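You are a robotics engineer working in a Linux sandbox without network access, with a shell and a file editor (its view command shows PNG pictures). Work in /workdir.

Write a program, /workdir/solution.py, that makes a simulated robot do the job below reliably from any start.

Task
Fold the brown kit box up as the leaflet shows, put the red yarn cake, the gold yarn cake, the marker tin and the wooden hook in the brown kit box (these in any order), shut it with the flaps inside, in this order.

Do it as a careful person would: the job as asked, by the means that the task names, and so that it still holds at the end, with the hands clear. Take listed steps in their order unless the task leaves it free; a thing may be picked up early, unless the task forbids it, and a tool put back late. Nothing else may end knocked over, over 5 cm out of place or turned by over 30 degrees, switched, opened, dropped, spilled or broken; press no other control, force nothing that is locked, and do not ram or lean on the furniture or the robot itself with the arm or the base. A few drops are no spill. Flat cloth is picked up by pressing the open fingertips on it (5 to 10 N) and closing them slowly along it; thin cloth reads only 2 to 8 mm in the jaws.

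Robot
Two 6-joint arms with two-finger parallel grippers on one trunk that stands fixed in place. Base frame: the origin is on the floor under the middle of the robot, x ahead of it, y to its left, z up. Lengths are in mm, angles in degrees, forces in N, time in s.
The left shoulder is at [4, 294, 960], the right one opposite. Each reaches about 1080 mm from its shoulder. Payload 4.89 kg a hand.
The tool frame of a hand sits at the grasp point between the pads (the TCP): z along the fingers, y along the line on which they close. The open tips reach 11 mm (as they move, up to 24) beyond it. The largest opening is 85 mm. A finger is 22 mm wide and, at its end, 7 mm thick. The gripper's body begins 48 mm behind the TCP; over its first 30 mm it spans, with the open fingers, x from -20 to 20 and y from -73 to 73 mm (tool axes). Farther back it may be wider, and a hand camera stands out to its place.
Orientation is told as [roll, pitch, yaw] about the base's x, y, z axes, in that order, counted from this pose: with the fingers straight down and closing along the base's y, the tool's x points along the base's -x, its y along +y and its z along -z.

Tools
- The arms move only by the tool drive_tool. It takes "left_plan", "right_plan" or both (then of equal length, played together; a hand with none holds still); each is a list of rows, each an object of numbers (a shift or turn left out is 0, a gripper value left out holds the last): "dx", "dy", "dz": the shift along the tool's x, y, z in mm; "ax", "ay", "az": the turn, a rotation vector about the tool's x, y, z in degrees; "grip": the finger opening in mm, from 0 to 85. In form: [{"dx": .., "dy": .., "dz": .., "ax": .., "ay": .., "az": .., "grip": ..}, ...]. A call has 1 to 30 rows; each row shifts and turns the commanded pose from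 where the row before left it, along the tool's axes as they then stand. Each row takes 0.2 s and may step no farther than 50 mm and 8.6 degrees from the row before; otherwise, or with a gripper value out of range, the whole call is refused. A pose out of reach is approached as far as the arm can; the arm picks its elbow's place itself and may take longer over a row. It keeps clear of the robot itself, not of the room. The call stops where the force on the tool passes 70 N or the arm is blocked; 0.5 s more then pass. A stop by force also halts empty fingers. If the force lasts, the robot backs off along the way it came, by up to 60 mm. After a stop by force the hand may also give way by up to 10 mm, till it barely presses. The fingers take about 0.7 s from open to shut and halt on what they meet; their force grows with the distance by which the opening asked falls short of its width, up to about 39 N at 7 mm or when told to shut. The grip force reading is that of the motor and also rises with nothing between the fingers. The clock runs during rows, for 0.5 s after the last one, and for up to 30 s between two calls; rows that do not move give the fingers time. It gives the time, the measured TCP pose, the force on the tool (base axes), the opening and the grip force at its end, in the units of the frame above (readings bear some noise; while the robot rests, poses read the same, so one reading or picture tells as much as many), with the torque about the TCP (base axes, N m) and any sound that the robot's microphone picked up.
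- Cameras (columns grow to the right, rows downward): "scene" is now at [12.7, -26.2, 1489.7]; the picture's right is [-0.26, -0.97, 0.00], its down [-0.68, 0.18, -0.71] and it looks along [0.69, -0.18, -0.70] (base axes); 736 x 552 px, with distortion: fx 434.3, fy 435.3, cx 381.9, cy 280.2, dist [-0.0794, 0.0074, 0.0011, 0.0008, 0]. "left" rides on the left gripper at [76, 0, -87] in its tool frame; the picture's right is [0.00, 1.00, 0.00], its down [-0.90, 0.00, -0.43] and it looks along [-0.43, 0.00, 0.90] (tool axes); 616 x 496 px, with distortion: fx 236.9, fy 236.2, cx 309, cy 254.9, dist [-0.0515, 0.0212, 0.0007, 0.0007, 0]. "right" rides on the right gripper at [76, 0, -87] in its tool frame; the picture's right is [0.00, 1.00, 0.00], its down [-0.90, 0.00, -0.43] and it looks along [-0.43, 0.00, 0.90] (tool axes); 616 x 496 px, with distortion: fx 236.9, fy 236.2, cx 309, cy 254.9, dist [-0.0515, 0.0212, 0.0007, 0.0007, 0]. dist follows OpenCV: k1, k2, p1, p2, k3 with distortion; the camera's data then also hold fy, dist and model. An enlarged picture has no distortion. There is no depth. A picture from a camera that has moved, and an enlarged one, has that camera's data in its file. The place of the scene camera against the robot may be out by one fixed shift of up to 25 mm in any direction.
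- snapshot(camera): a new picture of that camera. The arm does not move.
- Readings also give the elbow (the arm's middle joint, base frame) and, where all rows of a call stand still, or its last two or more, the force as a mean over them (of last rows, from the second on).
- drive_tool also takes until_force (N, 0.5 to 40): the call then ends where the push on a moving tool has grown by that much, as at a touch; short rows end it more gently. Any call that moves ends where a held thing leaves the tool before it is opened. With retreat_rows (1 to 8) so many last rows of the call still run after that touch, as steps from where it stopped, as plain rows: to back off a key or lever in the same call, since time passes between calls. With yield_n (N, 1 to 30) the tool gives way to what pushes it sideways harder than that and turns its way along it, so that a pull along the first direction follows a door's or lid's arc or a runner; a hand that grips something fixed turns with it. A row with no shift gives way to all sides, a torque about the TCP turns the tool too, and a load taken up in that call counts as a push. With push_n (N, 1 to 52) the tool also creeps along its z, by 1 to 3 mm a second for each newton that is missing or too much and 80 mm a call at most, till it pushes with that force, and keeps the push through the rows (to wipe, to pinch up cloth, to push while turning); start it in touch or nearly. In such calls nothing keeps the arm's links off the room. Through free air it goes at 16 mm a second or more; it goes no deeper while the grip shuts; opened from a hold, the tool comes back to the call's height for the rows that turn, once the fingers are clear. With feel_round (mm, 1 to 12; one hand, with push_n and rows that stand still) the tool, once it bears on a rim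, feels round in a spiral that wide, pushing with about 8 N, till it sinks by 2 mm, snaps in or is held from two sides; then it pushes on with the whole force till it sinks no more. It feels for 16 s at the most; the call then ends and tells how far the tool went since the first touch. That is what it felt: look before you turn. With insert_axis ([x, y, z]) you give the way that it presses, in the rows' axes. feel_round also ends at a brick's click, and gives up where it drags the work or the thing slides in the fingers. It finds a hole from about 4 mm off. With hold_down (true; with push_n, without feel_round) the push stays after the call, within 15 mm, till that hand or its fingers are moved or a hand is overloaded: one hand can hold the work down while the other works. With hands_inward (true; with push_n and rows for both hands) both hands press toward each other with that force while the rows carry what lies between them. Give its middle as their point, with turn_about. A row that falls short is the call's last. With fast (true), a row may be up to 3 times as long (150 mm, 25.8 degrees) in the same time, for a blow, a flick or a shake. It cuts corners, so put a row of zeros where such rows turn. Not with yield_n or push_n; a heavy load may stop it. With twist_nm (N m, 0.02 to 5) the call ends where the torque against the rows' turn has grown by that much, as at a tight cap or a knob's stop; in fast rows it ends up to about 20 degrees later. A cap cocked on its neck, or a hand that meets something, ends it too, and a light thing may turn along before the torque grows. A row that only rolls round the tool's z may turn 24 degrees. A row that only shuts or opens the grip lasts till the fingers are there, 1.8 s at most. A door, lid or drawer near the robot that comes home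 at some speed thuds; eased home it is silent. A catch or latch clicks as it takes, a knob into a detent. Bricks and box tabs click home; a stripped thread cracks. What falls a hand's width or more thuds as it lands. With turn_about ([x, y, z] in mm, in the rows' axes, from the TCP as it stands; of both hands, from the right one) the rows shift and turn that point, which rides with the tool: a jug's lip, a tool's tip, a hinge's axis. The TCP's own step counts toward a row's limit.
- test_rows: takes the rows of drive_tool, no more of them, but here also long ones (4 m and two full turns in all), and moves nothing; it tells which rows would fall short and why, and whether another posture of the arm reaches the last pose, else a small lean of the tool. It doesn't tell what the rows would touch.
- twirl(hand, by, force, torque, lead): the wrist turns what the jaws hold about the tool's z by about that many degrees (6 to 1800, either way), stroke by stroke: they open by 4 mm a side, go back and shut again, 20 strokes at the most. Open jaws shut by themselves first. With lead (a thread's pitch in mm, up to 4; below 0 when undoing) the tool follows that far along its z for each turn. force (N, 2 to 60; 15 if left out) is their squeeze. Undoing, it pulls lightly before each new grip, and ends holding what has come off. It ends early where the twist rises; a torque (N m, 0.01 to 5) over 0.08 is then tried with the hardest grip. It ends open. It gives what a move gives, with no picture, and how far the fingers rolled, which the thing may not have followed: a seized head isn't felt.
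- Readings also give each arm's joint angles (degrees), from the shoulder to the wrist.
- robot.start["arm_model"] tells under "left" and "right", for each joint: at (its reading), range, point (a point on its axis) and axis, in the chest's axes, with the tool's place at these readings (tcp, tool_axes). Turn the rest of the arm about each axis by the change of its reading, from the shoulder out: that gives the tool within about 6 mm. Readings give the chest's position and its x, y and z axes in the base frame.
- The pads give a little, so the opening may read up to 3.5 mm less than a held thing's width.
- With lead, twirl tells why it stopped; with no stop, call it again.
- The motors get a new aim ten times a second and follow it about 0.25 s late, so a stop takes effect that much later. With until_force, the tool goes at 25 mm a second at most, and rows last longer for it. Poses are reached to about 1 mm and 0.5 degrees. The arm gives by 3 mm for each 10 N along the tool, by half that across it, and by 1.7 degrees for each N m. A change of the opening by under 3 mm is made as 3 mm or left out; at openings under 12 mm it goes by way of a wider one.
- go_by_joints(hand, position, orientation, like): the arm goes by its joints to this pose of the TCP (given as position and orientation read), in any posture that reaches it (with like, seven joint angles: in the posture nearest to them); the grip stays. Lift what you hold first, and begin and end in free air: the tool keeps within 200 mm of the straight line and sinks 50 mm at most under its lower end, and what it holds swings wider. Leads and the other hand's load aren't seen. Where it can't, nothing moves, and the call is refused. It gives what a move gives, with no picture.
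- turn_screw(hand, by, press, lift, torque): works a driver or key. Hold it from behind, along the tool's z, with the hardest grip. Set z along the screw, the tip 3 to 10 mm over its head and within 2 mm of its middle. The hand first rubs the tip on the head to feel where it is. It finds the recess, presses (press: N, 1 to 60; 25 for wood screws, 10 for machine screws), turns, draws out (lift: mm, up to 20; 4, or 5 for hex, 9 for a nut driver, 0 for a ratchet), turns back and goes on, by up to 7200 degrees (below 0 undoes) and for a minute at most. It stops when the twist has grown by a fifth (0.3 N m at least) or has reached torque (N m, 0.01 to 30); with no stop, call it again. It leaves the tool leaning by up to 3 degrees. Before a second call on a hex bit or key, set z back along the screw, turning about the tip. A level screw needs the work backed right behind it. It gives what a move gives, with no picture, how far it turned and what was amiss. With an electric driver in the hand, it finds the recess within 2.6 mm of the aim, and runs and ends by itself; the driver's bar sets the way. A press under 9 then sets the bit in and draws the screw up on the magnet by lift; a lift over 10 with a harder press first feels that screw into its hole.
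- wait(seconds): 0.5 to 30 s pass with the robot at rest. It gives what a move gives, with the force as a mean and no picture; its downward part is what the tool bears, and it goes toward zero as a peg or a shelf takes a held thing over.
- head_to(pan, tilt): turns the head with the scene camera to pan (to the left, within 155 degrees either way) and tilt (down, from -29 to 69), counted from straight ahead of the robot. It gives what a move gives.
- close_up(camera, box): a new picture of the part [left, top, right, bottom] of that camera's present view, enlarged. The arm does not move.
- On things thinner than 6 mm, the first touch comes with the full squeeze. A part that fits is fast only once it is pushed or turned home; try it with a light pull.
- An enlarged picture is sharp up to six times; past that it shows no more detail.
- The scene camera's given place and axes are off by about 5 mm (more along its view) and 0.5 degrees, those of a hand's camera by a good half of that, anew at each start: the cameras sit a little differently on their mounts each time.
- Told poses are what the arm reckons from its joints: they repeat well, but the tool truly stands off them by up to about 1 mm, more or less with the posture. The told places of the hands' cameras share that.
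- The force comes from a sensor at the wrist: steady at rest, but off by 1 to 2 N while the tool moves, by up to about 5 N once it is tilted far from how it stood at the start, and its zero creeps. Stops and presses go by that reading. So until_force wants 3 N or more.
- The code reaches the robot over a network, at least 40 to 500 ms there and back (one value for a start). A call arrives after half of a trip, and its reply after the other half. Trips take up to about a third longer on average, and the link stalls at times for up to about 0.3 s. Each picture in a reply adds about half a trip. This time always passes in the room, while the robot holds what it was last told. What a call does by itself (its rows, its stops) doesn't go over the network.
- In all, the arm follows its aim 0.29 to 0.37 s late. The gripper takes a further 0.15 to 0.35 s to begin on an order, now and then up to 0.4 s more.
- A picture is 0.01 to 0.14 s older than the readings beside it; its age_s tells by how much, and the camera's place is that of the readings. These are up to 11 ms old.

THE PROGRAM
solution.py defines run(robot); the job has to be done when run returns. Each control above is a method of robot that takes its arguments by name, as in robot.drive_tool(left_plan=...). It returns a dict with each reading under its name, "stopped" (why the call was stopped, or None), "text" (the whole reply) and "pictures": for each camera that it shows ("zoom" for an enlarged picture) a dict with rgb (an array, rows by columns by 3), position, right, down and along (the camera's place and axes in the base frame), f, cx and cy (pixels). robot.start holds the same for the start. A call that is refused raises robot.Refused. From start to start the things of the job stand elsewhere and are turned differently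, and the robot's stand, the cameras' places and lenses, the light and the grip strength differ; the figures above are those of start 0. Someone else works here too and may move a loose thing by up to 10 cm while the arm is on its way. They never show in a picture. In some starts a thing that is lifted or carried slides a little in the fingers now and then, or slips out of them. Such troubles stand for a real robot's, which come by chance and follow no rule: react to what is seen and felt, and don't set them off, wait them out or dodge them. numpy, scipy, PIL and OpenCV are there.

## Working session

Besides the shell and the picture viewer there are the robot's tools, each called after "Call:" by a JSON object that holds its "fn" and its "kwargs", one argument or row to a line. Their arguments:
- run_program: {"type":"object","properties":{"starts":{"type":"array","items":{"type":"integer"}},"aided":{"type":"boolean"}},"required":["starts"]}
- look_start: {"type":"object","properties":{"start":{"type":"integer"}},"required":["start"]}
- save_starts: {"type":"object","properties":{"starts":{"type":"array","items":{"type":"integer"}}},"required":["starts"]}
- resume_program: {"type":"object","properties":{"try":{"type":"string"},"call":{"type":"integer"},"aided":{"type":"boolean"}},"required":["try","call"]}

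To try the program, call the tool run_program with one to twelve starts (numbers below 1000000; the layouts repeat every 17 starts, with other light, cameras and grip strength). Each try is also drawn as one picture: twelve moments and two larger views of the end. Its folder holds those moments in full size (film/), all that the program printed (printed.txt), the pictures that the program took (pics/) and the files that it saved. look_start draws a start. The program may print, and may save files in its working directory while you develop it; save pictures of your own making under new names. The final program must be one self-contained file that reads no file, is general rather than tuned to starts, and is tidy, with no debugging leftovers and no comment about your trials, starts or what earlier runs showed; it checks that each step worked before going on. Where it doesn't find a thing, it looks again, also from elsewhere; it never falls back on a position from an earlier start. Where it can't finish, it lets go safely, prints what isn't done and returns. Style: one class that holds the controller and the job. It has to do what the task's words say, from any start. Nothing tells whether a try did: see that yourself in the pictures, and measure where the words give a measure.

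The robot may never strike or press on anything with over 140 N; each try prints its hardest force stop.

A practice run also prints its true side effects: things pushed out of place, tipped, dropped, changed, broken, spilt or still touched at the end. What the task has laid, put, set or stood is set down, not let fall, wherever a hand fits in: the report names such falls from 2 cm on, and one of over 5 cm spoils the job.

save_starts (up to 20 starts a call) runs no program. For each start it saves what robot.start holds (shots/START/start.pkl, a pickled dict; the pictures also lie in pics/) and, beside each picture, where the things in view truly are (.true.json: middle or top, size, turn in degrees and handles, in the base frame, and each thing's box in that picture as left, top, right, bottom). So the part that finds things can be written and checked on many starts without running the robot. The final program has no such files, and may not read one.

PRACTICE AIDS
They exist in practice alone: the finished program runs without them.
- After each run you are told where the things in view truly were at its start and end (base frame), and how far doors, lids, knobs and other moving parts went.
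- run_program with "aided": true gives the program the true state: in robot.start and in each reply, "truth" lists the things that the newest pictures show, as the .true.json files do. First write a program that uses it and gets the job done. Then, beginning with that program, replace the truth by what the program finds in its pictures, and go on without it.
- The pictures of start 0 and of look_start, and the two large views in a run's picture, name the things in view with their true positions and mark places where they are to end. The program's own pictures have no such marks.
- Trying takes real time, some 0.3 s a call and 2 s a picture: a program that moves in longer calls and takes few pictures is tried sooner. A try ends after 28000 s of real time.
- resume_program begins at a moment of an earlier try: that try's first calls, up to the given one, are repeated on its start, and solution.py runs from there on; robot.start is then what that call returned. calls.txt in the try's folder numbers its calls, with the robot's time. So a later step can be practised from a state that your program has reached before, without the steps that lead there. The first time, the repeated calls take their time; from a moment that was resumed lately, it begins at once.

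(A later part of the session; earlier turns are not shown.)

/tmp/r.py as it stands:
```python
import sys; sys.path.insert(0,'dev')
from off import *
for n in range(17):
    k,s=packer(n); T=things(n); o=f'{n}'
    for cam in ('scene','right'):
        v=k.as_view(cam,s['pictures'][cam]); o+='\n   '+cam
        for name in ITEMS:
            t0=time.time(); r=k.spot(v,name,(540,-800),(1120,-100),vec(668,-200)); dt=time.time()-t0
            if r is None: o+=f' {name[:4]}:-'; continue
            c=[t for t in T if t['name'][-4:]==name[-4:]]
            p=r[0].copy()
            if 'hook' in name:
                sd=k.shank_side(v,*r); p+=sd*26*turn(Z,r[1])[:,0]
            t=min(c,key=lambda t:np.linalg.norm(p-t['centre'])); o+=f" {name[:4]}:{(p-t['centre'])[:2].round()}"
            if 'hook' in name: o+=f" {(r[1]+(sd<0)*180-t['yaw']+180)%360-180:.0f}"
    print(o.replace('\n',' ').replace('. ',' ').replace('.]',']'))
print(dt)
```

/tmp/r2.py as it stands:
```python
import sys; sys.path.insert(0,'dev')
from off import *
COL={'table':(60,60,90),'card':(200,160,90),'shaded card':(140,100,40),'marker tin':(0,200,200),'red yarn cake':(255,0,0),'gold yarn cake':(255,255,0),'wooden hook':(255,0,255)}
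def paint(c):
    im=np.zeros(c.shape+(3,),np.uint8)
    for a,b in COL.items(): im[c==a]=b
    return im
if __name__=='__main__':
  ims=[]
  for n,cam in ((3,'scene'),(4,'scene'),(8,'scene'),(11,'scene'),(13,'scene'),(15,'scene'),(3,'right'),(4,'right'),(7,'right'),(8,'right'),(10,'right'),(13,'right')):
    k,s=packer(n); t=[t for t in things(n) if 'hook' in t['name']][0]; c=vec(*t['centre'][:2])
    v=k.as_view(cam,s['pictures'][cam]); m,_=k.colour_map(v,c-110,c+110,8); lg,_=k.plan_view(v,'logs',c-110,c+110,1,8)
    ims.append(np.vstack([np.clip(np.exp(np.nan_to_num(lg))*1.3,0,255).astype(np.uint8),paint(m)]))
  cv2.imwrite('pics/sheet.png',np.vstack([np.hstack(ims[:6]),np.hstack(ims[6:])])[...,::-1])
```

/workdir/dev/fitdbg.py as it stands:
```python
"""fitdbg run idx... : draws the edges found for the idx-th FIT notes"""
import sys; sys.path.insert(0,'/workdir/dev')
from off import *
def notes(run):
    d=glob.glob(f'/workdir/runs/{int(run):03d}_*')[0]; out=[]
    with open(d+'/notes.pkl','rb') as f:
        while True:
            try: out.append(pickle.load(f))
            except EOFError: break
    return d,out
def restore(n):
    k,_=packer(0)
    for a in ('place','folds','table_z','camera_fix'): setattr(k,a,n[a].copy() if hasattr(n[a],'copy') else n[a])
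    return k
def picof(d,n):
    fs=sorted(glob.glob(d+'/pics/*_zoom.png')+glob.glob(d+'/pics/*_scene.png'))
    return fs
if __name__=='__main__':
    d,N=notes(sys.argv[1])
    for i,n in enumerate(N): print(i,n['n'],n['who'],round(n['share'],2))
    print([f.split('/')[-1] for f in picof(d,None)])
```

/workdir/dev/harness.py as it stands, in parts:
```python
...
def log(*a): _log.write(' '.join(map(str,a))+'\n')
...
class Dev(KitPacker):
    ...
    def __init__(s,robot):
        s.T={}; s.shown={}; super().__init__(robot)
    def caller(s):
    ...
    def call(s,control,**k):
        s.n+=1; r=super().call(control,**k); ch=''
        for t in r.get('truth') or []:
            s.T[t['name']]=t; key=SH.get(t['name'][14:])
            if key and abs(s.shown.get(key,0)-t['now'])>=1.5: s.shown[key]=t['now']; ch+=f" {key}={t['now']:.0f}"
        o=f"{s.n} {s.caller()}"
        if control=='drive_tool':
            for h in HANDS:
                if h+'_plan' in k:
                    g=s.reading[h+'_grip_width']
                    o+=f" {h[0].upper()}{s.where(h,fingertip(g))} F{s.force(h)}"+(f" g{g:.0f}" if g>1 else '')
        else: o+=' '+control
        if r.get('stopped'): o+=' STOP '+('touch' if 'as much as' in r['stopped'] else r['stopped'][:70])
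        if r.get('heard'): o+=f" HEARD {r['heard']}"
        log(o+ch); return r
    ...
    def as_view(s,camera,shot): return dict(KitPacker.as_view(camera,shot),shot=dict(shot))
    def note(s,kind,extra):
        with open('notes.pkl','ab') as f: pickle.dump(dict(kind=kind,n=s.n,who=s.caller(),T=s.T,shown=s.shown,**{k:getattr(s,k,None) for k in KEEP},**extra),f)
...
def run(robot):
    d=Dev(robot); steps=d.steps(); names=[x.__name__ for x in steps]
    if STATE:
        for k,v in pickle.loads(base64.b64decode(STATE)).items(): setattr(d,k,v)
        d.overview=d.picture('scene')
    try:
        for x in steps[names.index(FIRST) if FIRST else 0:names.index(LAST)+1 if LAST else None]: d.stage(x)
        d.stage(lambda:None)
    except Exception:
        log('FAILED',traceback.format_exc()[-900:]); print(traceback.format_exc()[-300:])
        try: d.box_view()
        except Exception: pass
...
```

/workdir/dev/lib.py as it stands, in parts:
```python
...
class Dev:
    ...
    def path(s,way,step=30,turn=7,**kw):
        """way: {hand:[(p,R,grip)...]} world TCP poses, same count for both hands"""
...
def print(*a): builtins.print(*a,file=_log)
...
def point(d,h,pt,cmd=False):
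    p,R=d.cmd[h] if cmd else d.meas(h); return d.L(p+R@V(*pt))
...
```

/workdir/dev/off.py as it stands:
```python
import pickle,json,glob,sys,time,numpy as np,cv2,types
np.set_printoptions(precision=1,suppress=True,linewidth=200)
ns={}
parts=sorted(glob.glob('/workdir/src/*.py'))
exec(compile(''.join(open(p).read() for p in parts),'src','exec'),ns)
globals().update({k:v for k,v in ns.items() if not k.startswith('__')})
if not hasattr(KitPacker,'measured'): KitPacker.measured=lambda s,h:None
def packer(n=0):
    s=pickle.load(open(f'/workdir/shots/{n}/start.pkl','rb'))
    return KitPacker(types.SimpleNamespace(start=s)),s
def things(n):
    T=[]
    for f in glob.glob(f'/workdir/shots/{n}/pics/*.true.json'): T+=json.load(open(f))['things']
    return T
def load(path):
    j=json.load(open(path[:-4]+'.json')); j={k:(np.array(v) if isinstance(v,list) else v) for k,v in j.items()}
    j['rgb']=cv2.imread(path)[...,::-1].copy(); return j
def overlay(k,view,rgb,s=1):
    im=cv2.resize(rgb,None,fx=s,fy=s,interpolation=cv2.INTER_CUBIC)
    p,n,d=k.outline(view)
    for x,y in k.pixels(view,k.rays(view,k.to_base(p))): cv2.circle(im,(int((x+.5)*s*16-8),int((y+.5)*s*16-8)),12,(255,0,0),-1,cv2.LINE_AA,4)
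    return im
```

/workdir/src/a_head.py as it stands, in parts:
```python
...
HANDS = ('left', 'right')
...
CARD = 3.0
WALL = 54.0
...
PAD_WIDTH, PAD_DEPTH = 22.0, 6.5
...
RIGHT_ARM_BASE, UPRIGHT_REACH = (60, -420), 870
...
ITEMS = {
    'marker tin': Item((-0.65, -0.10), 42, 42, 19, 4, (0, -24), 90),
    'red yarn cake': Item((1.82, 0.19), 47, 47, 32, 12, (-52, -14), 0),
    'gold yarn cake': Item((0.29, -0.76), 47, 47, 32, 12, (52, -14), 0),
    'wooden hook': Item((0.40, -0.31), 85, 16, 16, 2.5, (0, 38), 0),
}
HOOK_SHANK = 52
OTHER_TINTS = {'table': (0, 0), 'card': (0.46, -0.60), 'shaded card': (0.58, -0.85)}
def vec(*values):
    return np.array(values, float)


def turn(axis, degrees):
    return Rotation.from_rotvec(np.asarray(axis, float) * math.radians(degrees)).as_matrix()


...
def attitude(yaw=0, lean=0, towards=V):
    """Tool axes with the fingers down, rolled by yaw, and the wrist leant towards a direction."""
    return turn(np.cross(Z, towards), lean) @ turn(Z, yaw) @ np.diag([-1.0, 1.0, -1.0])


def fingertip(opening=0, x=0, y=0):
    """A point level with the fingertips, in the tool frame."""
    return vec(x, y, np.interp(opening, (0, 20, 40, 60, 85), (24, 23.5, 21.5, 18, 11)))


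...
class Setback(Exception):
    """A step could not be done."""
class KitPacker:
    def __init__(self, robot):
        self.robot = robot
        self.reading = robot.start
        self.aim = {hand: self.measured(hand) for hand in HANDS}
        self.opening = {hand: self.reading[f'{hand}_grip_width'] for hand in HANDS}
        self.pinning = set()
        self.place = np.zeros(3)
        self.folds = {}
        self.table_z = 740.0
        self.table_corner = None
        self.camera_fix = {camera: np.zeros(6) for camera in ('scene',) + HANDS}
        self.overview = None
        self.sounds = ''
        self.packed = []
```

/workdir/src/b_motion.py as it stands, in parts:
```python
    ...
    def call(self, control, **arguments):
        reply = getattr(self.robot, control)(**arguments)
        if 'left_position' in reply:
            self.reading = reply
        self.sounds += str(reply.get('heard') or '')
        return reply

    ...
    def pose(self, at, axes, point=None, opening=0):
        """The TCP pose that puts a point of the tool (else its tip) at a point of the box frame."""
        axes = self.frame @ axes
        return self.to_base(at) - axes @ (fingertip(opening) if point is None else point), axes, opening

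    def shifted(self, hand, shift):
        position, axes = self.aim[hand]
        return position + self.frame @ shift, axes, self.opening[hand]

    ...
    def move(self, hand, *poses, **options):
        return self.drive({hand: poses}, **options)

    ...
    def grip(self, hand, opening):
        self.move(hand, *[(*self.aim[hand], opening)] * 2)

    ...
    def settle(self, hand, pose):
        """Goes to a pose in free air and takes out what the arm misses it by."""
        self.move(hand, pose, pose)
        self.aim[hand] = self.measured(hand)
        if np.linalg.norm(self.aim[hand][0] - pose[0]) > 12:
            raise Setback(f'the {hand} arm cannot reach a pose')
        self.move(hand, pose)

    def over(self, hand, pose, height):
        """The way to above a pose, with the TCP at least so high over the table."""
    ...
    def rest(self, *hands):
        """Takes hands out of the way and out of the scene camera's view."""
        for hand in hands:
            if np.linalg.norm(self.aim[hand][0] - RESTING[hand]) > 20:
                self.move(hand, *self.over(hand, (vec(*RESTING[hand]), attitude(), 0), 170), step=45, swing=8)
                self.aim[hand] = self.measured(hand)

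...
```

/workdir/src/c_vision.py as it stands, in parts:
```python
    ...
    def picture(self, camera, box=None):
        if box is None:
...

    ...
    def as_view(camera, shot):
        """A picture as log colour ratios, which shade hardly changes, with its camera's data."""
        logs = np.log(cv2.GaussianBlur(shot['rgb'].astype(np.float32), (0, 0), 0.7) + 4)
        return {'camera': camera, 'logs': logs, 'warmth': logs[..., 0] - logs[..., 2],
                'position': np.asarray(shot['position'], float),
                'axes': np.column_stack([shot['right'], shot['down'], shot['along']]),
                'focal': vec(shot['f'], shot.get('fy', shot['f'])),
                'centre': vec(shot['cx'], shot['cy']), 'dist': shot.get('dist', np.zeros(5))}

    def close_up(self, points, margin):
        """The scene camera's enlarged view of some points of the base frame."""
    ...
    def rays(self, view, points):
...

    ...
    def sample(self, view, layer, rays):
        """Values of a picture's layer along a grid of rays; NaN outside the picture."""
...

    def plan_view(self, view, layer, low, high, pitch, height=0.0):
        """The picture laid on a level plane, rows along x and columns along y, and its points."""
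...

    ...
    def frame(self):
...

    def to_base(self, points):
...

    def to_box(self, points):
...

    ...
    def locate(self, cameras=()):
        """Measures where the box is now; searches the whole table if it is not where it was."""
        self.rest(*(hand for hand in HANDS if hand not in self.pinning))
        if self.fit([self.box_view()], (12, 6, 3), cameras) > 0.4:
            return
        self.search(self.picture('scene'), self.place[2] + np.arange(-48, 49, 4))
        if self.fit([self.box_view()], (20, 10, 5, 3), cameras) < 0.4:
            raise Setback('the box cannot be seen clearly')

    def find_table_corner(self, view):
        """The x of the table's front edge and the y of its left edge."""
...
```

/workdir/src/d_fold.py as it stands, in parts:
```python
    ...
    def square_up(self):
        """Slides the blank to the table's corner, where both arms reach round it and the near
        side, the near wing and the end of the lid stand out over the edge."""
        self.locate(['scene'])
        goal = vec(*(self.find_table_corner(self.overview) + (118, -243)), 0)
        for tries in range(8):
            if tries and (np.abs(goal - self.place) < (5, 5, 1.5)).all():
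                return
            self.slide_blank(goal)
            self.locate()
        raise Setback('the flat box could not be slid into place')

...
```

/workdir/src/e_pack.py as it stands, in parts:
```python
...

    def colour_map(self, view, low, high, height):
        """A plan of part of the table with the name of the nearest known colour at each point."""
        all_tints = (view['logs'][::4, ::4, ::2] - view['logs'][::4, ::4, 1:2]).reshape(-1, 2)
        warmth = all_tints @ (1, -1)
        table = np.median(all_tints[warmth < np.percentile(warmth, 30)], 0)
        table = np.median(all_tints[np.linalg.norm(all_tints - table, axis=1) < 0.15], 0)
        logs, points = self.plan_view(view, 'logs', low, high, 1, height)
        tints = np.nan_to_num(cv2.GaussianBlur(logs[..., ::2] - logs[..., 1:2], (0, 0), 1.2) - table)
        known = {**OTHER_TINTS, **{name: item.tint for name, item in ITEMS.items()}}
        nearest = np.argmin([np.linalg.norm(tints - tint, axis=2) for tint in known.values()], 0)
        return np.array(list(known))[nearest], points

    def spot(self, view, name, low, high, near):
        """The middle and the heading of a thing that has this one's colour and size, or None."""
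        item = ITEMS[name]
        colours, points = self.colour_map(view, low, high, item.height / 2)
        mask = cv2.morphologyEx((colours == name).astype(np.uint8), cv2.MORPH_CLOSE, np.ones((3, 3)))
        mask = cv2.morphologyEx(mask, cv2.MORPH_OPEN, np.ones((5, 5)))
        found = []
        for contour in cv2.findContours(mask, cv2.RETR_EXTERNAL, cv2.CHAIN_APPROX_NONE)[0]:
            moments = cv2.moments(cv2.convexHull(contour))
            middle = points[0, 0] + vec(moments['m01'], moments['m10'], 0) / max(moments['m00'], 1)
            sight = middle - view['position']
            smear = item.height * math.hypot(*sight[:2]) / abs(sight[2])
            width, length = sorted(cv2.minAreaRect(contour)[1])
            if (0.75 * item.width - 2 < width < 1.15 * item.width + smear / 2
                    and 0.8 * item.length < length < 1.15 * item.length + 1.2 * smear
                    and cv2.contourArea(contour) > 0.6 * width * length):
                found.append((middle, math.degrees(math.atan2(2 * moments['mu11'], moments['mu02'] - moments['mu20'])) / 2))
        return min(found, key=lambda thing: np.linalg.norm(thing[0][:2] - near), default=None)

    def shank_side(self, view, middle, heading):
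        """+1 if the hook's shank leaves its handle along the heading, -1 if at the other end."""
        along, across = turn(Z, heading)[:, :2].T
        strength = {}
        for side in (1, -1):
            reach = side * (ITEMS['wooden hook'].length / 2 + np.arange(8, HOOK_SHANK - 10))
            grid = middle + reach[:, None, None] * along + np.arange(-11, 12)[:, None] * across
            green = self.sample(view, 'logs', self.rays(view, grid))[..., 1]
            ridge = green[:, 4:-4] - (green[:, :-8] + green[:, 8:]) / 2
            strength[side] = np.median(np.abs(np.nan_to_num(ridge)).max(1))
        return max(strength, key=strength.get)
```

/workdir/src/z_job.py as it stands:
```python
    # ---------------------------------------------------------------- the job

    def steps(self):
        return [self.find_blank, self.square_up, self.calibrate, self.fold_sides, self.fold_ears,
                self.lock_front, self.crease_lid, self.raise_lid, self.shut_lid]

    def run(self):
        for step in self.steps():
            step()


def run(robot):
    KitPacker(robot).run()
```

View /workdir/pics/sheet.png

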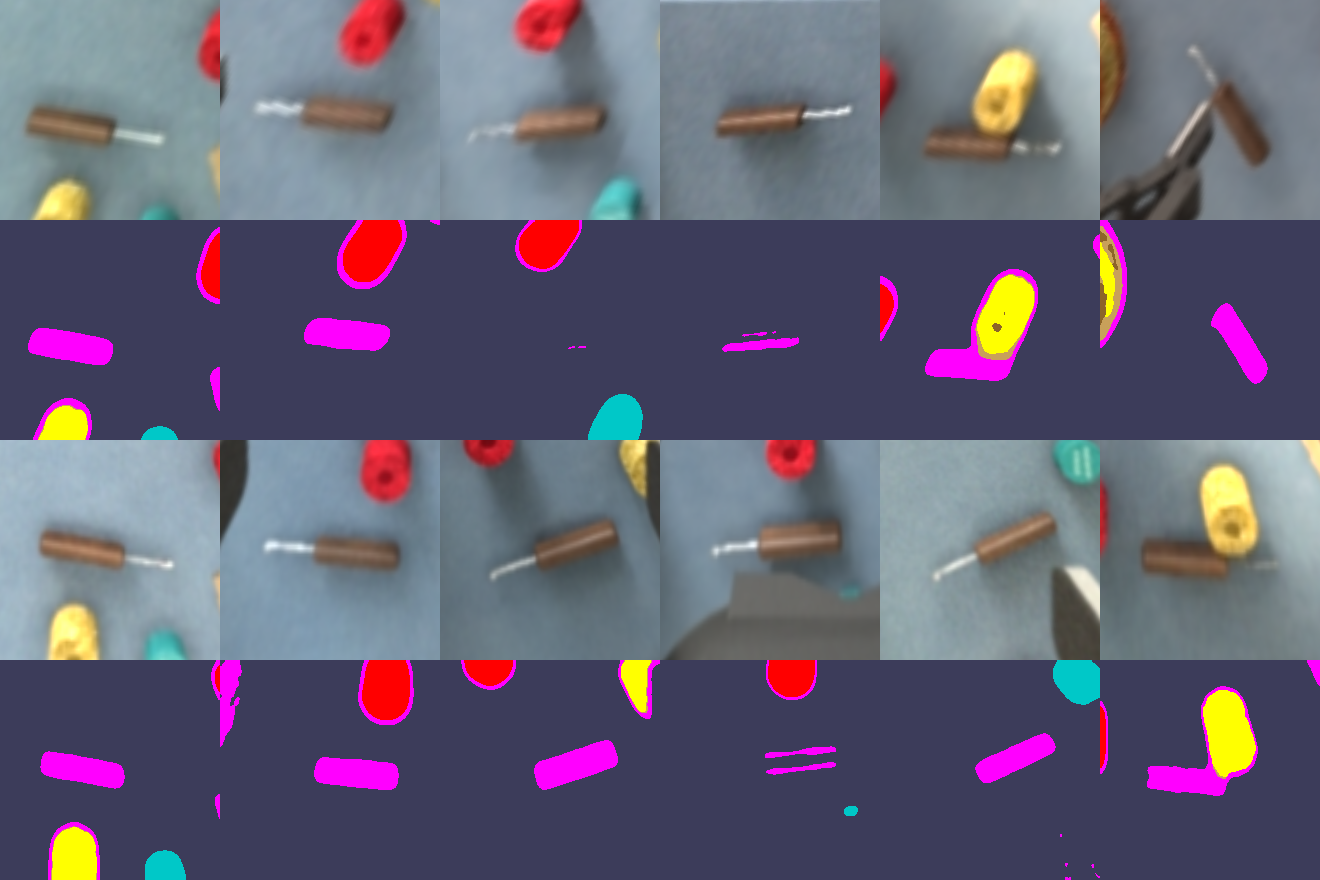

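```bash
cd /workdir; python3 - <<'E'
s=open('src/e_pack.py').read()
i=s.index("    def colour_map"); j=s.index("    def shank_side")
s=s[:i]+'''    def colour_map(self, view, low, high, height):
        """A plan of part of the table with the name of the nearest known colour at each point."""
        bare, _ = self.plan_view(view, 'tints', self.table_corner + (20, -950), self.table_corner + (470, -380), 5)
        bare = bare[~np.isnan(bare[..., 0])]
        warmth = bare @ (1, -1)
        table = np.median(bare[warmth <= np.percentile(warmth, 60)], 0)
        tints, points = self.plan_view(view, 'tints', low, high, 1, height)
        tints = np.nan_to_num(cv2.GaussianBlur(tints - table, (0, 0), 1.2))
        known = {**OTHER_TINTS, **{name: item.tint for name, item in ITEMS.items()}}
        nearest = np.argmin([np.linalg.norm(tints - tint, axis=2) for tint in known.values()], 0)
        return np.array(list(known))[nearest], points

    def spot(self, view, name, low, high, near):
        """The middle and the heading of a thing that has this one's colour and size, or None."""
        item = ITEMS[name]
        colours, points = self.colour_map(view, low, high, item.height / 2)
        mask = cv2.morphologyEx((colours == name).astype(np.uint8), cv2.MORPH_CLOSE, np.ones((3, 3)))
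        mask = cv2.morphologyEx(mask, cv2.MORPH_OPEN, np.ones((9, 9)))
        found = []
        for contour in cv2.findContours(mask, cv2.RETR_EXTERNAL, cv2.CHAIN_APPROX_NONE)[0]:
            moments = cv2.moments(cv2.convexHull(contour))
            middle = points[0, 0] + vec(moments['m01'], moments['m10'], 0) / moments['m00']
            sight = middle - view['position']
            smear = item.height * math.hypot(*sight[:2]) / abs(sight[2])
            width, length = sorted(cv2.minAreaRect(contour)[1])
            if (0.75 * item.width - 2 < width < item.width + 10 + smear / 2
                    and 0.8 * item.length < length < item.length + 12 + 1.2 * smear
                    and cv2.contourArea(contour) > 0.65 * width * length):
                heading = math.degrees(math.atan2(2 * moments['mu11'], moments['mu02'] - moments['mu20'])) / 2
                found.append((middle, heading))
        return min(found, key=lambda thing: np.linalg.norm(thing[0][:2] - near), default=None)

'''+s[j:].replace("self.sample(view, 'logs', self.rays(view, grid))[..., 1]","self.sample(view, 'light', self.rays(view, grid))").replace('green','light')
s+='''
    # ---------------------------------------------------------------- packing

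    def find_item(self, name):
        """Where a thing lies on the table, and a map of the room that there is round each point."""
        beside_box = self.to_base((0, -250, 0))[:2]
        for span in ((480, -850), (620, -1150)):
            low, high = self.table_corner + (0, span[1]), self.table_corner + (span[0], -300)
            self.rest(*HANDS)
            view = self.close_up(np.array([(x, y, self.table_z) for x, y in (low, high, (low[0], high[1]), (high[0], low[1]))]), 0)
            found = self.spot(view, name, low, high, beside_box)
            if found:
                return found
        for x, y in ((130, -500), (330, -500), (330, -750), (130, -750), (330, -250), (330, -100)):
            at = self.table_corner + (x, y)
            self.move('right', *self.over('right', (vec(*at, self.table_z + 220), attitude(), 85), 200))
            found = self.look_down(name, at, 220)
            if found:
                return found[:2]
        raise Setback(f'the {name} was not found')

    def look_down(self, name, at, span):
        self.call('wait', seconds=0.5)
        view = self.picture('right')
        found = self.spot(view, name, at - span, at + span, at)
        return found and (*found, view)
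'''
open('src/e_pack.py','w').write(s)
s=open('src/c_vision.py').read()
s=s.replace("""{'camera': camera, 'logs': logs, 'warmth': logs[..., 0] - logs[..., 2],
""","""{'camera': camera, 'light': logs[..., 1].copy(), 'tints': logs[..., ::2] - logs[..., 1:2],
                'warmth': logs[..., 0] - logs[..., 2],
""")
open('src/c_vision.py','w').write(s)
E
sed -i 's/k,s=packer(n); T=things(n)/k,s=packer(n); k.table_corner=vec(570,300); T=things(n)/' /tmp/r.py; python3 /tmp/r.py
```

```text
0    scene mark:[  8 -15] red :[  5 -11] gold:[  6 -13] wood:[21 -6] -1    right mark:[-14  -2] red :[-2 -2] gold:[-3 -1] wood:-
1    scene mark:[-3  9] red :[-1 10] gold:[-0  8] wood:[-1  8] -0    right mark:[-1  2] red :[-1  5] gold:[2 3] wood:[ 9 -1] 1
2    scene mark:[ 6 12] red :[15 13] gold:[10 13] wood:[ 8 10] 2    right mark:[6 3] red :[-0  3] gold:[10  4] wood:[ 251 -310] 55
3    scene mark:[ 18 -13] red :[ 18 -12] gold:[ 20 -13] wood:[ 20 -14] 1    right mark:[ 3 -4] red :[  0 -10] gold:[ 4 -3] wood:[ 4 -2] -1
4    scene mark:[-1 -9] red :[ 1 -9] gold:[-0 -9] wood:[  2 -10] 1    right mark:[-0 -0] red :[1 1] gold:[0 1] wood:[1 1] 0
5    scene mark:[12 -5] red :[21 -8] gold:[17 -9] wood:[19 -9] 0    right mark:[-6 -4] red :[ 2 -3] gold:[ 2 -4] wood:[ 2 -4] 1
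6    scene mark:[25  7] red :[22  7] gold:[32  5] wood:[27 -3] -1    right mark:[-0 -2] red :[ 2 -1] gold:[ 1 -2] wood:[-1 -2] -0
7    scene mark:[24 -6] red :[28 -9] gold:[29 -7] wood:[30 -7] 4    right mark:[2 5] red :[3 1] gold:- wood:[3 1] -0
8    scene mark:[ 16 -15] red :[ 13 -14] gold:[ 15 -12] wood:[ 16 -15] 1    right mark:- red :[-4  4] gold:[-3  2] wood:[-7  4] -1
9    scene mark:[-3  2] red :[-2  2] gold:[-0  6] wood:[-0  4] 1    right mark:[-5 -1] red :[-3 -3] gold:- wood:[-2 -2] 1
10    scene mark:[-14   1] red :[-16   1] gold:[-16   1] wood:[-14   1] 1    right mark:[-1  2] red :[-0  1] gold:[-4  5] wood:[-2  1] -1
11    scene mark:[ 5 21] red :[ 5 19] gold:[ 5 21] wood:[ 7 17] 1    right mark:[-1  2] red :[4 0] gold:[3 1] wood:[4 2] -0
12    scene mark:[12 -1] red :[12 -2] gold:[13 -1] wood:[13 -0] -1    right mark:[-4  3] red :- gold:[-3  4] wood:[-4  3] 1
13    scene mark:[31  5] red :[34  4] gold:[36  5] wood:[36  3] -0    right mark:[9 3] red :[ 9 -1] gold:[12  1] wood:[-58 133] -58
14    scene mark:[ 7 12] red :[ 8 15] gold:[ 9 13] wood:[10  9] -1    right mark:[ 3 -3] red :- gold:- wood:[ 2 -4] -0
15    scene mark:[-14  18] red :[-7 15] gold:[-8 16] wood:[-10  15] 1    right mark:- red :[-1 -3] gold:[-1 -3] wood:[-3 -3] -1
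16    scene mark:[2 8] red :[ 1 10] gold:[0 7] wood:[0 8] -0    right mark:[-6 -3] red :[-5  1] gold:[-5 -1] wood:-
0.13315272331237793
```

```bash
cd /workdir; python3 - <<'E'
s=open('src/e_pack.py').read()
s=s.replace("cv2.MORPH_OPEN, np.ones((9, 9)))","cv2.MORPH_OPEN, cv2.getStructuringElement(cv2.MORPH_ELLIPSE, (7, 7)))")
i=s.index("    # ---------------------------------------------------------------- packing")
s=s[:i]+'''    def look_down(self, name, at, span):
        """Looks for a thing round a point with the right hand's camera."""
        self.call('wait', seconds=0.5)
        view = self.picture('right')
        return view, self.spot(view, name, at[:2] - span, at[:2] + span, at[:2])

    def find_item(self, name):
        """Where a thing lies on the table. Looks with the scene camera first, then from above."""
        self.rest(*HANDS)
        for depth, width in ((490, 950), (620, 1200)):
            low, high = self.table_corner + (0, -width), self.table_corner + (depth, -320)
            corners = np.array([(x, y, self.table_z) for x in (low[0], high[0]) for y in (low[1], high[1])])
            found = self.spot(self.close_up(corners, 0), name, low, high, self.place[:2])
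            if found:
                return found[0]
        for x, y in ((100, -480), (100, -750), (300, -750), (300, -480), (280, -250)):
            at = vec(*(self.table_corner + (x, y)), self.table_z + 240)
            self.move('right', *self.over('right', (at, attitude(), 85), 200))
            _, found = self.look_down(name, at, 230)
            if found:
                return found[0]
        raise Setback(f'the {name} was not found')

    # ---------------------------------------------------------------- packing

    @staticmethod
    def reaching(at, yaw=None):
        """The right hand's axes over a point; it tips about its closing line to reach far ones."""
        out = at[:2] - RIGHT_ARM_BASE
        if yaw is None:
            yaw = math.degrees(math.atan2(out[1], out[0]))
        ahead = turn(Z, yaw)[:, 0]
        lean = np.clip((np.linalg.norm(out) - UPRIGHT_REACH) / 4, 0, 32) * (ahead[:2] @ out) / np.linalg.norm(out)
        return attitude(yaw, lean, -ahead)

    def roomiest_yaw(self, view, item, middle):
        """The yaw at which the open fingers are farthest from whatever lies round a round thing."""
        colours, points = self.colour_map(view, middle[:2] - 90, middle[:2] + 90, item.height / 2)
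        others = (points - middle)[colours != 'table']
        others = others[np.linalg.norm(others, axis=1) > item.width / 2 + 14]
        far = np.linalg.norm(middle[:2] - RIGHT_ARM_BASE) > UPRIGHT_REACH

        def room(yaw):
            finger = turn(Z, yaw)[:, 1] * (item.width / 2 + 20)
            return min(np.linalg.norm(others - side * finger, axis=1).min(initial=28) for side in (1, -1))

        return max(range(-20, 41, 10) if far else range(-75, 91, 15), key=lambda yaw: room(yaw) - abs(yaw) / 50)

    def pick(self, name, middle):
        """Takes a thing from near a point. Returns the hand's yaw and the thing's foot in the
        tool frame, or None if the thing is not between the fingers."""
        hand, item = 'right', ITEMS[name]
        axes = self.reaching(middle)
        self.move(hand, *self.over(hand, (middle - 125 * axes[:, 2], axes, 85), 120))
        view, found = self.look_down(name, middle, 150)
        if not found:
            return None
        middle, heading = found
        foot = grasp = middle * (1, 1, 0) + self.table_z * Z
        if item.length > item.width:
            yaw = heading
            shank = self.shank_side(view, middle, heading) * turn(Z, heading)[:, 0]
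            foot, grasp = foot + shank * HOOK_SHANK / 2, foot + shank * HOOK_SHANK / 4
        else:
            yaw = self.roomiest_yaw(view, item, middle)
        axes, opening = self.reaching(grasp, yaw), item.width + 22
        tip = grasp + Z * (item.hold + abs(axes[2, 0]) * PAD_WIDTH / 2) + 4 * axes[:, 2] * (1, 1, 0)
        position = tip - axes @ fingertip(item.width)
        self.settle(hand, (position + 45 * Z, axes, opening))
        blocked = self.move(hand, (position, axes, opening), step=5, until_force=5)
        if not blocked:
            self.grip(hand, item.width - 7)
            if abs(self.reading['right_grip_width'] - item.width) < 5:
                self.holding = name
                return yaw, (foot - position) @ axes
            self.grip(hand, opening)
        self.move(hand, self.shifted(hand, 90 * Z))
        return None

    def carry(self, *poses, **options):
        """Moves the thing in the right hand. Returns whether it is still there."""
        if self.move('right', *poses, **options) == 'slip' or self.reading['right_grip_width'] < ITEMS[self.holding].width - 5.5:
            self.holding = None
        return self.holding is not None

    def put(self, name, yaw, foot):
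        """Carries the thing in the right hand low over the table and sets it down in its slot."""
        hand, item = 'right', ITEMS[name]
        (u, v), picked, opening = item.slot, self.aim[hand][1], self.opening[hand]
        axes = turn(Z, item.yaw - yaw) @ picked

        def at(v, height, axes=axes):
            return self.pose((u, v, height), axes, foot, opening)

        if not self.carry(self.shifted(hand, 44 * Z), at(-230, 44, self.frame.T @ picked), at(-190, 44)):
            return
        self.locate()
        if not self.carry(at(-150, 44), at(-125, WALL + 13), at(v, WALL + 13), at(v, WALL + 13)):
            return
        self.carry(at(v, CARD - 6), step=5, until_force=3)
        self.let_go()

    def let_go(self):
        """Opens the right hand just enough to free what it has set down, and lifts it clear."""
        if self.holding:
            self.grip('right', ITEMS[self.holding].width + 10)
            self.holding = None
        self.move('right', self.shifted('right', 10 * Z), self.shifted('right', 70 * Z), step=15)

    def in_box(self, name):
        """Where a thing lies in the box, in the box frame, or None."""
        self.move('right', *self.over('right', self.pose((-25, -10, 125), attitude(), opening=85), 120))
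        _, found = self.look_down(name, self.to_base((0, 0, 0)), 95)
        return found and (self.to_box(found[0]),)

    def pack(self, name):
        for _ in range(5):
            grasp = self.pick(name, self.find_item(name))
            if grasp:
                self.put(name, *grasp)
                self.in_box(name)
                self.packed.append(name)
                return
        raise Setback(f'the {name} could not be put into the box')

    def pack_items(self):
        for name in ITEMS:
            if name not in self.packed:
                self.pack(name)
'''
open('src/e_pack.py','w').write(s)
s=open('src/a_head.py').read()
s=s.replace("        self.packed = []\n","        self.holding = None\n        self.packed = []\n")
open('src/a_head.py','w').write(s)
s=open('src/c_vision.py').read()
s=s.replace("self.rest(*(hand for hand in HANDS if hand not in self.pinning))","self.rest(*(hand for hand in HANDS if hand not in self.pinning and not (hand == 'right' and self.holding)))")
open('src/c_vision.py','w').write(s)
s=open('src/d_fold.py').read()
s=s.replace("        goal = vec(*(self.find_table_corner(self.overview) + (118, -243)), 0)\n","        self.table_corner = self.find_table_corner(self.overview)\n        goal = vec(*(self.table_corner + (118, -243)), 0)\n")
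open('src/d_fold.py','w').write(s)
s=open('src/z_job.py').read()
s=s.replace("self.raise_lid, self.shut_lid","self.raise_lid, self.pack_items, self.shut_lid")
open('src/z_job.py','w').write(s)
s=open('dev/harness.py').read()
s=s.replace("    def note(s","""    def spot(s,view,name,low,high,near):
        r=super().spot(view,name,low,high,near); c=[t for t in s.ALL.values() if t['name'][-4:]==name[-4:]]
        o=f'  SPOT {view["camera"]} {name} '
        if r:
            o+=f'{r[0][:2]} box{s.to_box(r[0])[:2]} h{r[1]:.0f}'
            if c: t=min(c,key=lambda t:np.linalg.norm(r[0]-t['centre'])); o+=f" err{(r[0]-t['centre'])[:2]}"+(f" yaw{t['yaw']}" if 'hook' in name else '')
        log(o); s.note('spot',dict(share=float(bool(r)),shots=[(view['camera'],view['shot'])],args=(name,low,high,near))); return r
    def note(s""")
s=s.replace("s.T={}; s.shown={}","s.T={}; s.ALL={}; s.shown={}").replace("        for t in r.get('truth') or []:\n","        if r.get('truth'): s.ALL=dict(enumerate(r['truth']))\n        for t in r.get('truth') or []:\n")
s=s.replace("        d.overview=d.picture('scene')\n","        d.overview=d.picture('scene')\n        if d.table_corner is None: d.table_corner=vec(549,358)\n")
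open('dev/harness.py','w').write(s)
E
cp runs/044_start1/state_shut_lid.pkl runs/044_start1/state_pack_items.pkl; ./mk 44 pack_items
```

```text
044_start1 call 244
```

Call:
{"fn": "resume_program", "kwargs": {
  "try": "044_start1",
  "call": 244,
  "aided": true
}}

```text
start 1: the program ran to its end; ended at 735 s after 107 calls; force stops 0; side effects: none; picture: runs/045_start1/film.png
truly, at the start (base frame, mm): brown kit box middle [781.0, -4.0, 741.0], turned 28.0 degrees; yarn cake middle [667.0, -223.0, 756.0], turned -73.0 degrees; brown kit box inside top [780.0, -2.0, 743.0], turned 28.0 degrees; yarn cake middle [881.0, -308.0, 756.0], turned 94.0 degrees; marker tin middle [761.0, -300.0, 749.0], turned -92.0 degrees; wooden hook middle [714.0, -360.0, 748.0], turned 170.0 degrees; brown kit box lid middle [688.0, 172.0, 741.0], turned to 0.0 degrees (shut 90.0, open 0.0); brown kit box lid flap middle [645.0, 254.0, 741.0], turned to 0.0 degrees (shut 90.0, open 0.0); brown kit box right lid wing middle [785.0, 227.0, 741.0], turned to 0.0 degrees (shut 90.0, open 0.0); brown kit box back wall middle [733.0, 87.0, 741.0], turned to -0.0 degrees (shut 90.0, open 0.0); brown kit box left lid wing middle [588.0, 123.0, 741.0], turned to 0.0 degrees (shut 90.0, open 0.0); brown kit box right back ear middle [841.0, 143.0, 741.0], turned to 0.0 degrees (shut 90.0, open 0.0); brown kit box left back ear middle [626.0, 29.0, 741.0], turned to 0.0 degrees (shut 90.0, open 0.0); brown kit box right side middle [889.0, 53.0, 741.0], turned to 0.0 degrees (shut 90.0, open 0.0); brown kit box left side middle [673.0, -61.0, 741.0], turned to 0.0 degrees (shut 90.0, open 0.0); crown band middle [686.0, -695.0, 774.0], turned -90.0 degrees
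truly, at the end (base frame, mm): brown kit box middle [667.0, 105.0, 741.0], turned 1.0 degrees; yarn cake middle [614.0, 87.0, 759.0], turned -72.0 degrees; brown kit box inside top [667.0, 106.0, 743.0], turned 1.0 degrees; yarn cake middle [717.0, 90.0, 759.0], turned 99.0 degrees; marker tin middle [668.0, 78.0, 752.0], turned -30.0 degrees; wooden hook middle [666.0, 141.0, 751.0], turned -179.0 degrees; brown kit box left back ear middle [597.0, 176.0, 767.0], turned to 91.3 degrees (shut 90.0, open 0.0)
truly, parts that move: brown kit box lid turns from 90 (shut) to 0 (open) degrees: 0 at the start, -0.2 to 91.5 on the way, 91.5 at the end; brown kit box lid flap turns from 90 (shut) to 0 (open) degrees: 0 at the start, 0 to 113.6 on the way, 88.4 at the end; brown kit box right lid wing turns from 90 (shut) to 0 (open) degrees: 0 at the start, 0 to 172 on the way, 98.8 at the end; brown kit box back wall turns from 90 (shut) to 0 (open) degrees: -0 at the start, -0.1 to 90.6 on the way, 88.6 at the end; brown kit box left lid wing turns from 90 (shut) to 0 (open) degrees: 0 at the start, 0 to 172 on the way, 98.8 at the end; brown kit box right back ear turns from 90 (shut) to 0 (open) degrees: 0 at the start, 0 to 92.2 on the way, 89.5 at the end; brown kit box left back ear turns from 90 (shut) to 0 (open) degrees: 0 at the start, 0 to 92.5 on the way, 91.3 at the end; brown kit box right side turns from 90 (shut) to 0 (open) degrees: 0 at the start, 0 to 91.5 on the way, 89.2 at the end
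```

```bash
cd /workdir; ./lg | head -120
```

```text
== pack_items call 245 t=527 LS=88 LF=90 LB=93 RS=88 RF=90 RB=91 IW=93 WT=86 FW=90 FL=63 LW=99 RW=99 LID=6 BW=42
 SPOT scene marker tin [762.8 -303.4] box[87.7 -411.8] h-18 err[1.8 -3.4]
247 pick<pack R[89.1 -413.7 125.3] F[0.4 -0. 0.] g85
 SPOT right marker tin [761.9 -299.1] box[86.9 -407.4] h19 err[0.9 0.9]
252 pick<pack R[87.5 -406.9 8.7] F[0.6 0.3 0.6] g64
253 grip<pick R[87.3 -406.9 4.4] F[0.2 0.2 0.6] g42
254 carry<put R[1. -189.1 47.8] F[0.1 -0.7 0.2] g42
 FIT 0.90 place[665.7 106.3 1.3] moved[-0.1 0. -0.] err[-0.3 -1.7 0.3]
256 carry<put R[1. -22.8 71.2] F[0.6 -0.2 -0.4] g42
257 carry<put R[1.2 -23.1 7.2] F[0.2 0.5 1.6] g42 STOP touch
258 grip<let_go R[1.2 -23.1 8.9] F[-0.1 0.4 0.7] g52
259 let_go<put R[1.1 -23.1 78.5] F[0.6 -0. 0.] g52
260 in_box<pack R[-25. -9.9 124.4] F[0.2 -0.4 0.1] g85
 SPOT right marker tin 
 SPOT scene red yarn cake [669.2 -225.4] box[-4. -331.7] h-16 err[2.2 -2.4]
265 pick<pack R[-2.5 -335.3 127.8] F[-0.2 -0.6 0.5] g85
 SPOT right red yarn cake [668.7 -221.3] box[-4.4 -327.6] h22 err[1.7 1.7]
270 pick<pack R[-4.6 -327.4 16.9] F[0.5 0.1 0.8] g69
271 grip<pick R[-4.6 -327.4 12.1] F[0.3 0.3 1.] g47
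272 carry<put R[-51.8 -190.3 55.9] F[-0. -0.4 0.] g47
 FIT 0.90 place[665.7 106.3 1.3] moved[0.1 -0.1 -0.] err[-0.3 -1.7 0.3]
274 carry<put R[-52. -14.2 80.] F[0.1 -0.5 -0.1] g47
275 carry<put R[-51.6 -14.1 15.1] F[0.3 -0.3 1.5] g47 STOP touch
276 grip<let_go R[-51.6 -14.1 16.8] F[0.2 -0. 0.7] g57
277 let_go<put R[-52. -14. 86.8] F[0.4 -0.2 -0.7] g57
278 in_box<pack R[-25.3 -9.5 124.5] F[-0.2 -0.2 -0.4] g85
 SPOT right red yarn cake [615.7 91.] box[-50.3 -14.1] h-8 err[2.7 0.]
 SPOT scene gold yarn cake [883.6 -311.3] box[208.4 -422.4] h-18 err[2.6 -3.3]
283 pick<pack R[208. -423.7 126.8] F[-0.1 -0.4 0.] g85
 SPOT right gold yarn cake [882.6 -307.1] box[207.5 -418.2] h10 err[1.6 0.9]
288 pick<pack R[207.2 -417.9 16.3] F[0.8 -0.4 0.6] g69
289 grip<pick R[207.3 -418. 11.4] F[1. -0. 0.5] g47
290 carry<put R[52.8 -189.8 55.6] F[0.2 -0.2 0.3] g47
 FIT 0.90 place[665.8 106.3 1.3] moved[0.1 0.1 0.] err[-0.2 -1.7 0.3]
292 carry<put R[52.4 -14. 79.5] F[0.4 -0.4 0.2] g47
293 carry<put R[52.8 -13.9 17.1] F[0.9 0.1 2.4] g47 STOP touch
294 grip<let_go R[52.8 -13.9 19.] F[0.5 0.3 1.1] g58
295 let_go<put R[52.6 -13.7 89.1] F[0. 0. 0.2] g58
296 in_box<pack R[-25.3 -10.2 124.9] F[0.5 0.1 0.2] g85
 SPOT right gold yarn cake [724.9 93.5] box[58.8 -14.2] h8 err[7.9 -0.5]
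 SPOT scene wooden hook [742. -368.8] box[65.3 -476.8] h-11 err[28. -8.8] yaw170.0
301 pick<pack R[65. -478.1 119.3] F[-0.3 -0.3 0.5] g85
 SPOT right wooden hook [740.3 -364.5] box[63.8 -472.4] h-9 err[26.3 -4.5] yaw170.0
306 pick<pack R[51. -470. 4.2] F[0.2 0.2 0.6] g38
307 grip<pick R[51. -470. 2.3] F[0.3 0.1 0.8] g16
308 carry<put R[13.7 -190.3 47.3] F[0.1 -0.4 -0.2] g16
 FIT 0.90 place[665.8 106.3 1.3] moved[-0.1 -0. 0.] err[-0.2 -1.7 0.3]
310 carry<put R[13.6 37.4 70.9] F[-0.3 -0.7 0.1] g16
311 carry<put R[14.4 38.3 5.2] F[0.8 0.1 1.3] g16 STOP touch
312 grip<let_go R[14.4 38.2 5.8] F[0.5 -0.1 0.6] g26
313 let_go<put R[13.4 38.3 75.7] F[0.3 0.2 0.] g26
314 in_box<pack R[-25.5 -9.7 124.9] F[0.1 0.3 0.3] g85
 SPOT right wooden hook [698.1 147.9] box[33.3 40.9] h1 err[32.1 2.9] yaw-179.0
== shut_lid call 316 t=667 LS=88 LF=90 LB=93 RS=88 RF=90 RB=91 IW=93 WT=86 FW=90 FL=63 LW=99 RW=99 LID=6 BW=42
 FIT 0.90 place[665.8 106.4 1.3] moved[0. 0.1 0.] err[-0.2 -1.6 0.3]
322 touch_down<pin R[0.3 -82.3 47.3] F[-0. -0.1 1.1] STOP touch
323 push<pin R[1. -83. 45.] F[1.7 -2.4 14.1]
 FIT 0.89 place[665.7 106.7 1.4] moved[-0.1 0.3 0.] err[-0.3 -2.3 0.4]
328 shut_lid L[-0.4 50.4 74.5] F[-1.1 4.7 5.1] g77 LID=54 BW=91
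329 shut_lid L[-0.2 49.8 64.9] F[-1.2 3.6 6.4] g78 LID=61 RB=92
330 shut_lid R[-1.7 -89.7 28.8] F[-0.1 0.2 0.2] STOP stopped in row 1 (left hand): the held thing left the tool; the comman
331 shut_lid R[0.5 -89.8 45.5] F[-0.5 0.4 0.]
332 shut_lid R[-0.2 -120. 55.3] F[-0.3 0.1 0.7]
335 shut_lid R[-0.3 -94.9 79.2] F[0.4 -0.9 0.2]
336 shut_lid R[-0.2 -87.2 71.8] F[0.3 -1.7 0.1] FL=76 RB=91
337 shut_lid R[-0. -79.2 64.9] F[-0. -2. 0.9] FL=90
338 shut_lid R[-0.3 -71.9 59.9] F[-0.4 -2.2 1.4] FL=101
339 shut_lid L[0.2 47.6 61.4] F[-2.2 2.3 5.5] g77 FL=104 LID=66
340 shut_lid L[0.3 45.3 58.4] F[-0.9 1.8 4.3] g77 LID=72
341 shut_lid L[0.1 45. 56.] F[-1. 2.3 4.6] g78 LID=77
342 shut_lid R[-0.8 -82.9 61.6] F[0.1 0.6 0.2] FL=96
343 shut_lid R[-0.5 -140.9 108.5] F[-0.3 0.3 0.3] BW=89
344 shut_lid L[-0.4 43. 51.9] F[-0.8 1.1 3.] g77 LID=84 FL=94
345 shut_lid L[0.6 41.8 48.1] F[-1.1 -0.1 3.4] g77 LID=90 FL=90
347 shut_lid L[-0. 45.4 50.6] F[-0.7 -0.6 -0.1] g76
348 shut_lid L[0.1 61.8 81.3] F[-0.6 -0.3 -0.2] g76
 FIT 0.94 place[666.6 102.8 1.] moved[0.9 -3.9 -0.4] err[-0.4 -2.2 0.]
== <lambda> call 351 t=734 LS=88 LF=90 LB=93 RS=88 RF=90 RB=91 IW=93 WT=86 FW=90 FL=90 LW=99 RW=99 LID=90 BW=89
```

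```bash
cd /workdir
cat > /tmp/r3.py <<'E'
import sys; sys.path.insert(0,'/workdir/dev'); sys.path.insert(0,'/tmp')
from fitdbg import *
from r2 import paint
np.set_printoptions(precision=2)
d,N=notes(sys.argv[1]); ims=[]
for n in N:
    if n['kind']=='spot' and abs(n['args'][2][0]-n['args'][1][0]-190)<1:
        k=restore(n); k.table_corner=n['table_corner']; cam,shot=n['shots'][0]; v=k.as_view(cam,shot); name,low,high,_=n['args']
        m,_=k.colour_map(v,low-25,high+25,10)
        ims.append(np.hstack([shot['rgb'],cv2.resize(paint(m),(496,496),interpolation=0)]))
        bare,_=k.plan_view(v,'tints',k.table_corner+(20,-950),k.table_corner+(470,-380),5); tab=np.nanmedian(bare.reshape(-1,2),0)
        for nm,p in (('tin',(0,-12,22)),('red',(-52,-28,35)),('gold',(52,-28,35)),('hook',(26,38,17)),('floor',(-30,20,3)),('floor2',(-75,-50,3)),('wall',(0,-66,30))):
            g=k.to_base(vec(*p)+np.array([[(i,j,0) for i in range(-3,4)] for j in range(-3,4)]))
            print(nm,np.median(k.sample(v,'tints',k.rays(v,g)).reshape(-1,2),0)-tab,round(float(np.median(k.sample(v,'light',k.rays(v,g)))),1),end=' ')
        print()
cv2.imwrite('pics/sheet.png',cv2.resize(np.vstack([np.hstack(ims[:2]),np.hstack(ims[2:4])]),None,fx=.75,fy=.75)[...,::-1])
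E
python3 /tmp/r3.py 45
```

```text
tin [-0.52 -0.14] 4.6 red [ 0.34 -0.48] 4.1 gold [ 0.38 -0.54] 3.9 hook [ 0.38 -0.51] 4.4 floor [ 0.35 -0.47] 4.4 floor2 [ 0.34 -0.49] 3.8 wall [ 0.43 -0.64] 3.8 
tin [-0.49 -0.16] 4.5 red [1.99 0.13] 2.7 gold [ 0.41 -0.58] 3.8 hook [ 0.38 -0.52] 4.4 floor [ 0.37 -0.49] 4.3 floor2 [ 0.38 -0.55] 3.4 wall [ 0.43 -0.65] 3.8 
tin [-0.48 -0.15] 4.5 red [2.03 0.17] 2.6 gold [ 0.34 -0.93] 4.6 hook [ 0.39 -0.53] 4.3 floor [ 0.39 -0.5 ] 4.2 floor2 [ 0.39 -0.51] 3.5 wall [ 0.44 -0.67] 3.8 
tin [-0.47 -0.16] 4.5 red [2.02 0.16] 2.7 gold [ 0.33 -0.93] 4.6 hook [ 0.44 -0.39] 3.9 floor [ 0.38 -0.47] 4.1 floor2 [ 0.37 -0.53] 3.5 wall [ 0.43 -0.69] 3.8 
```

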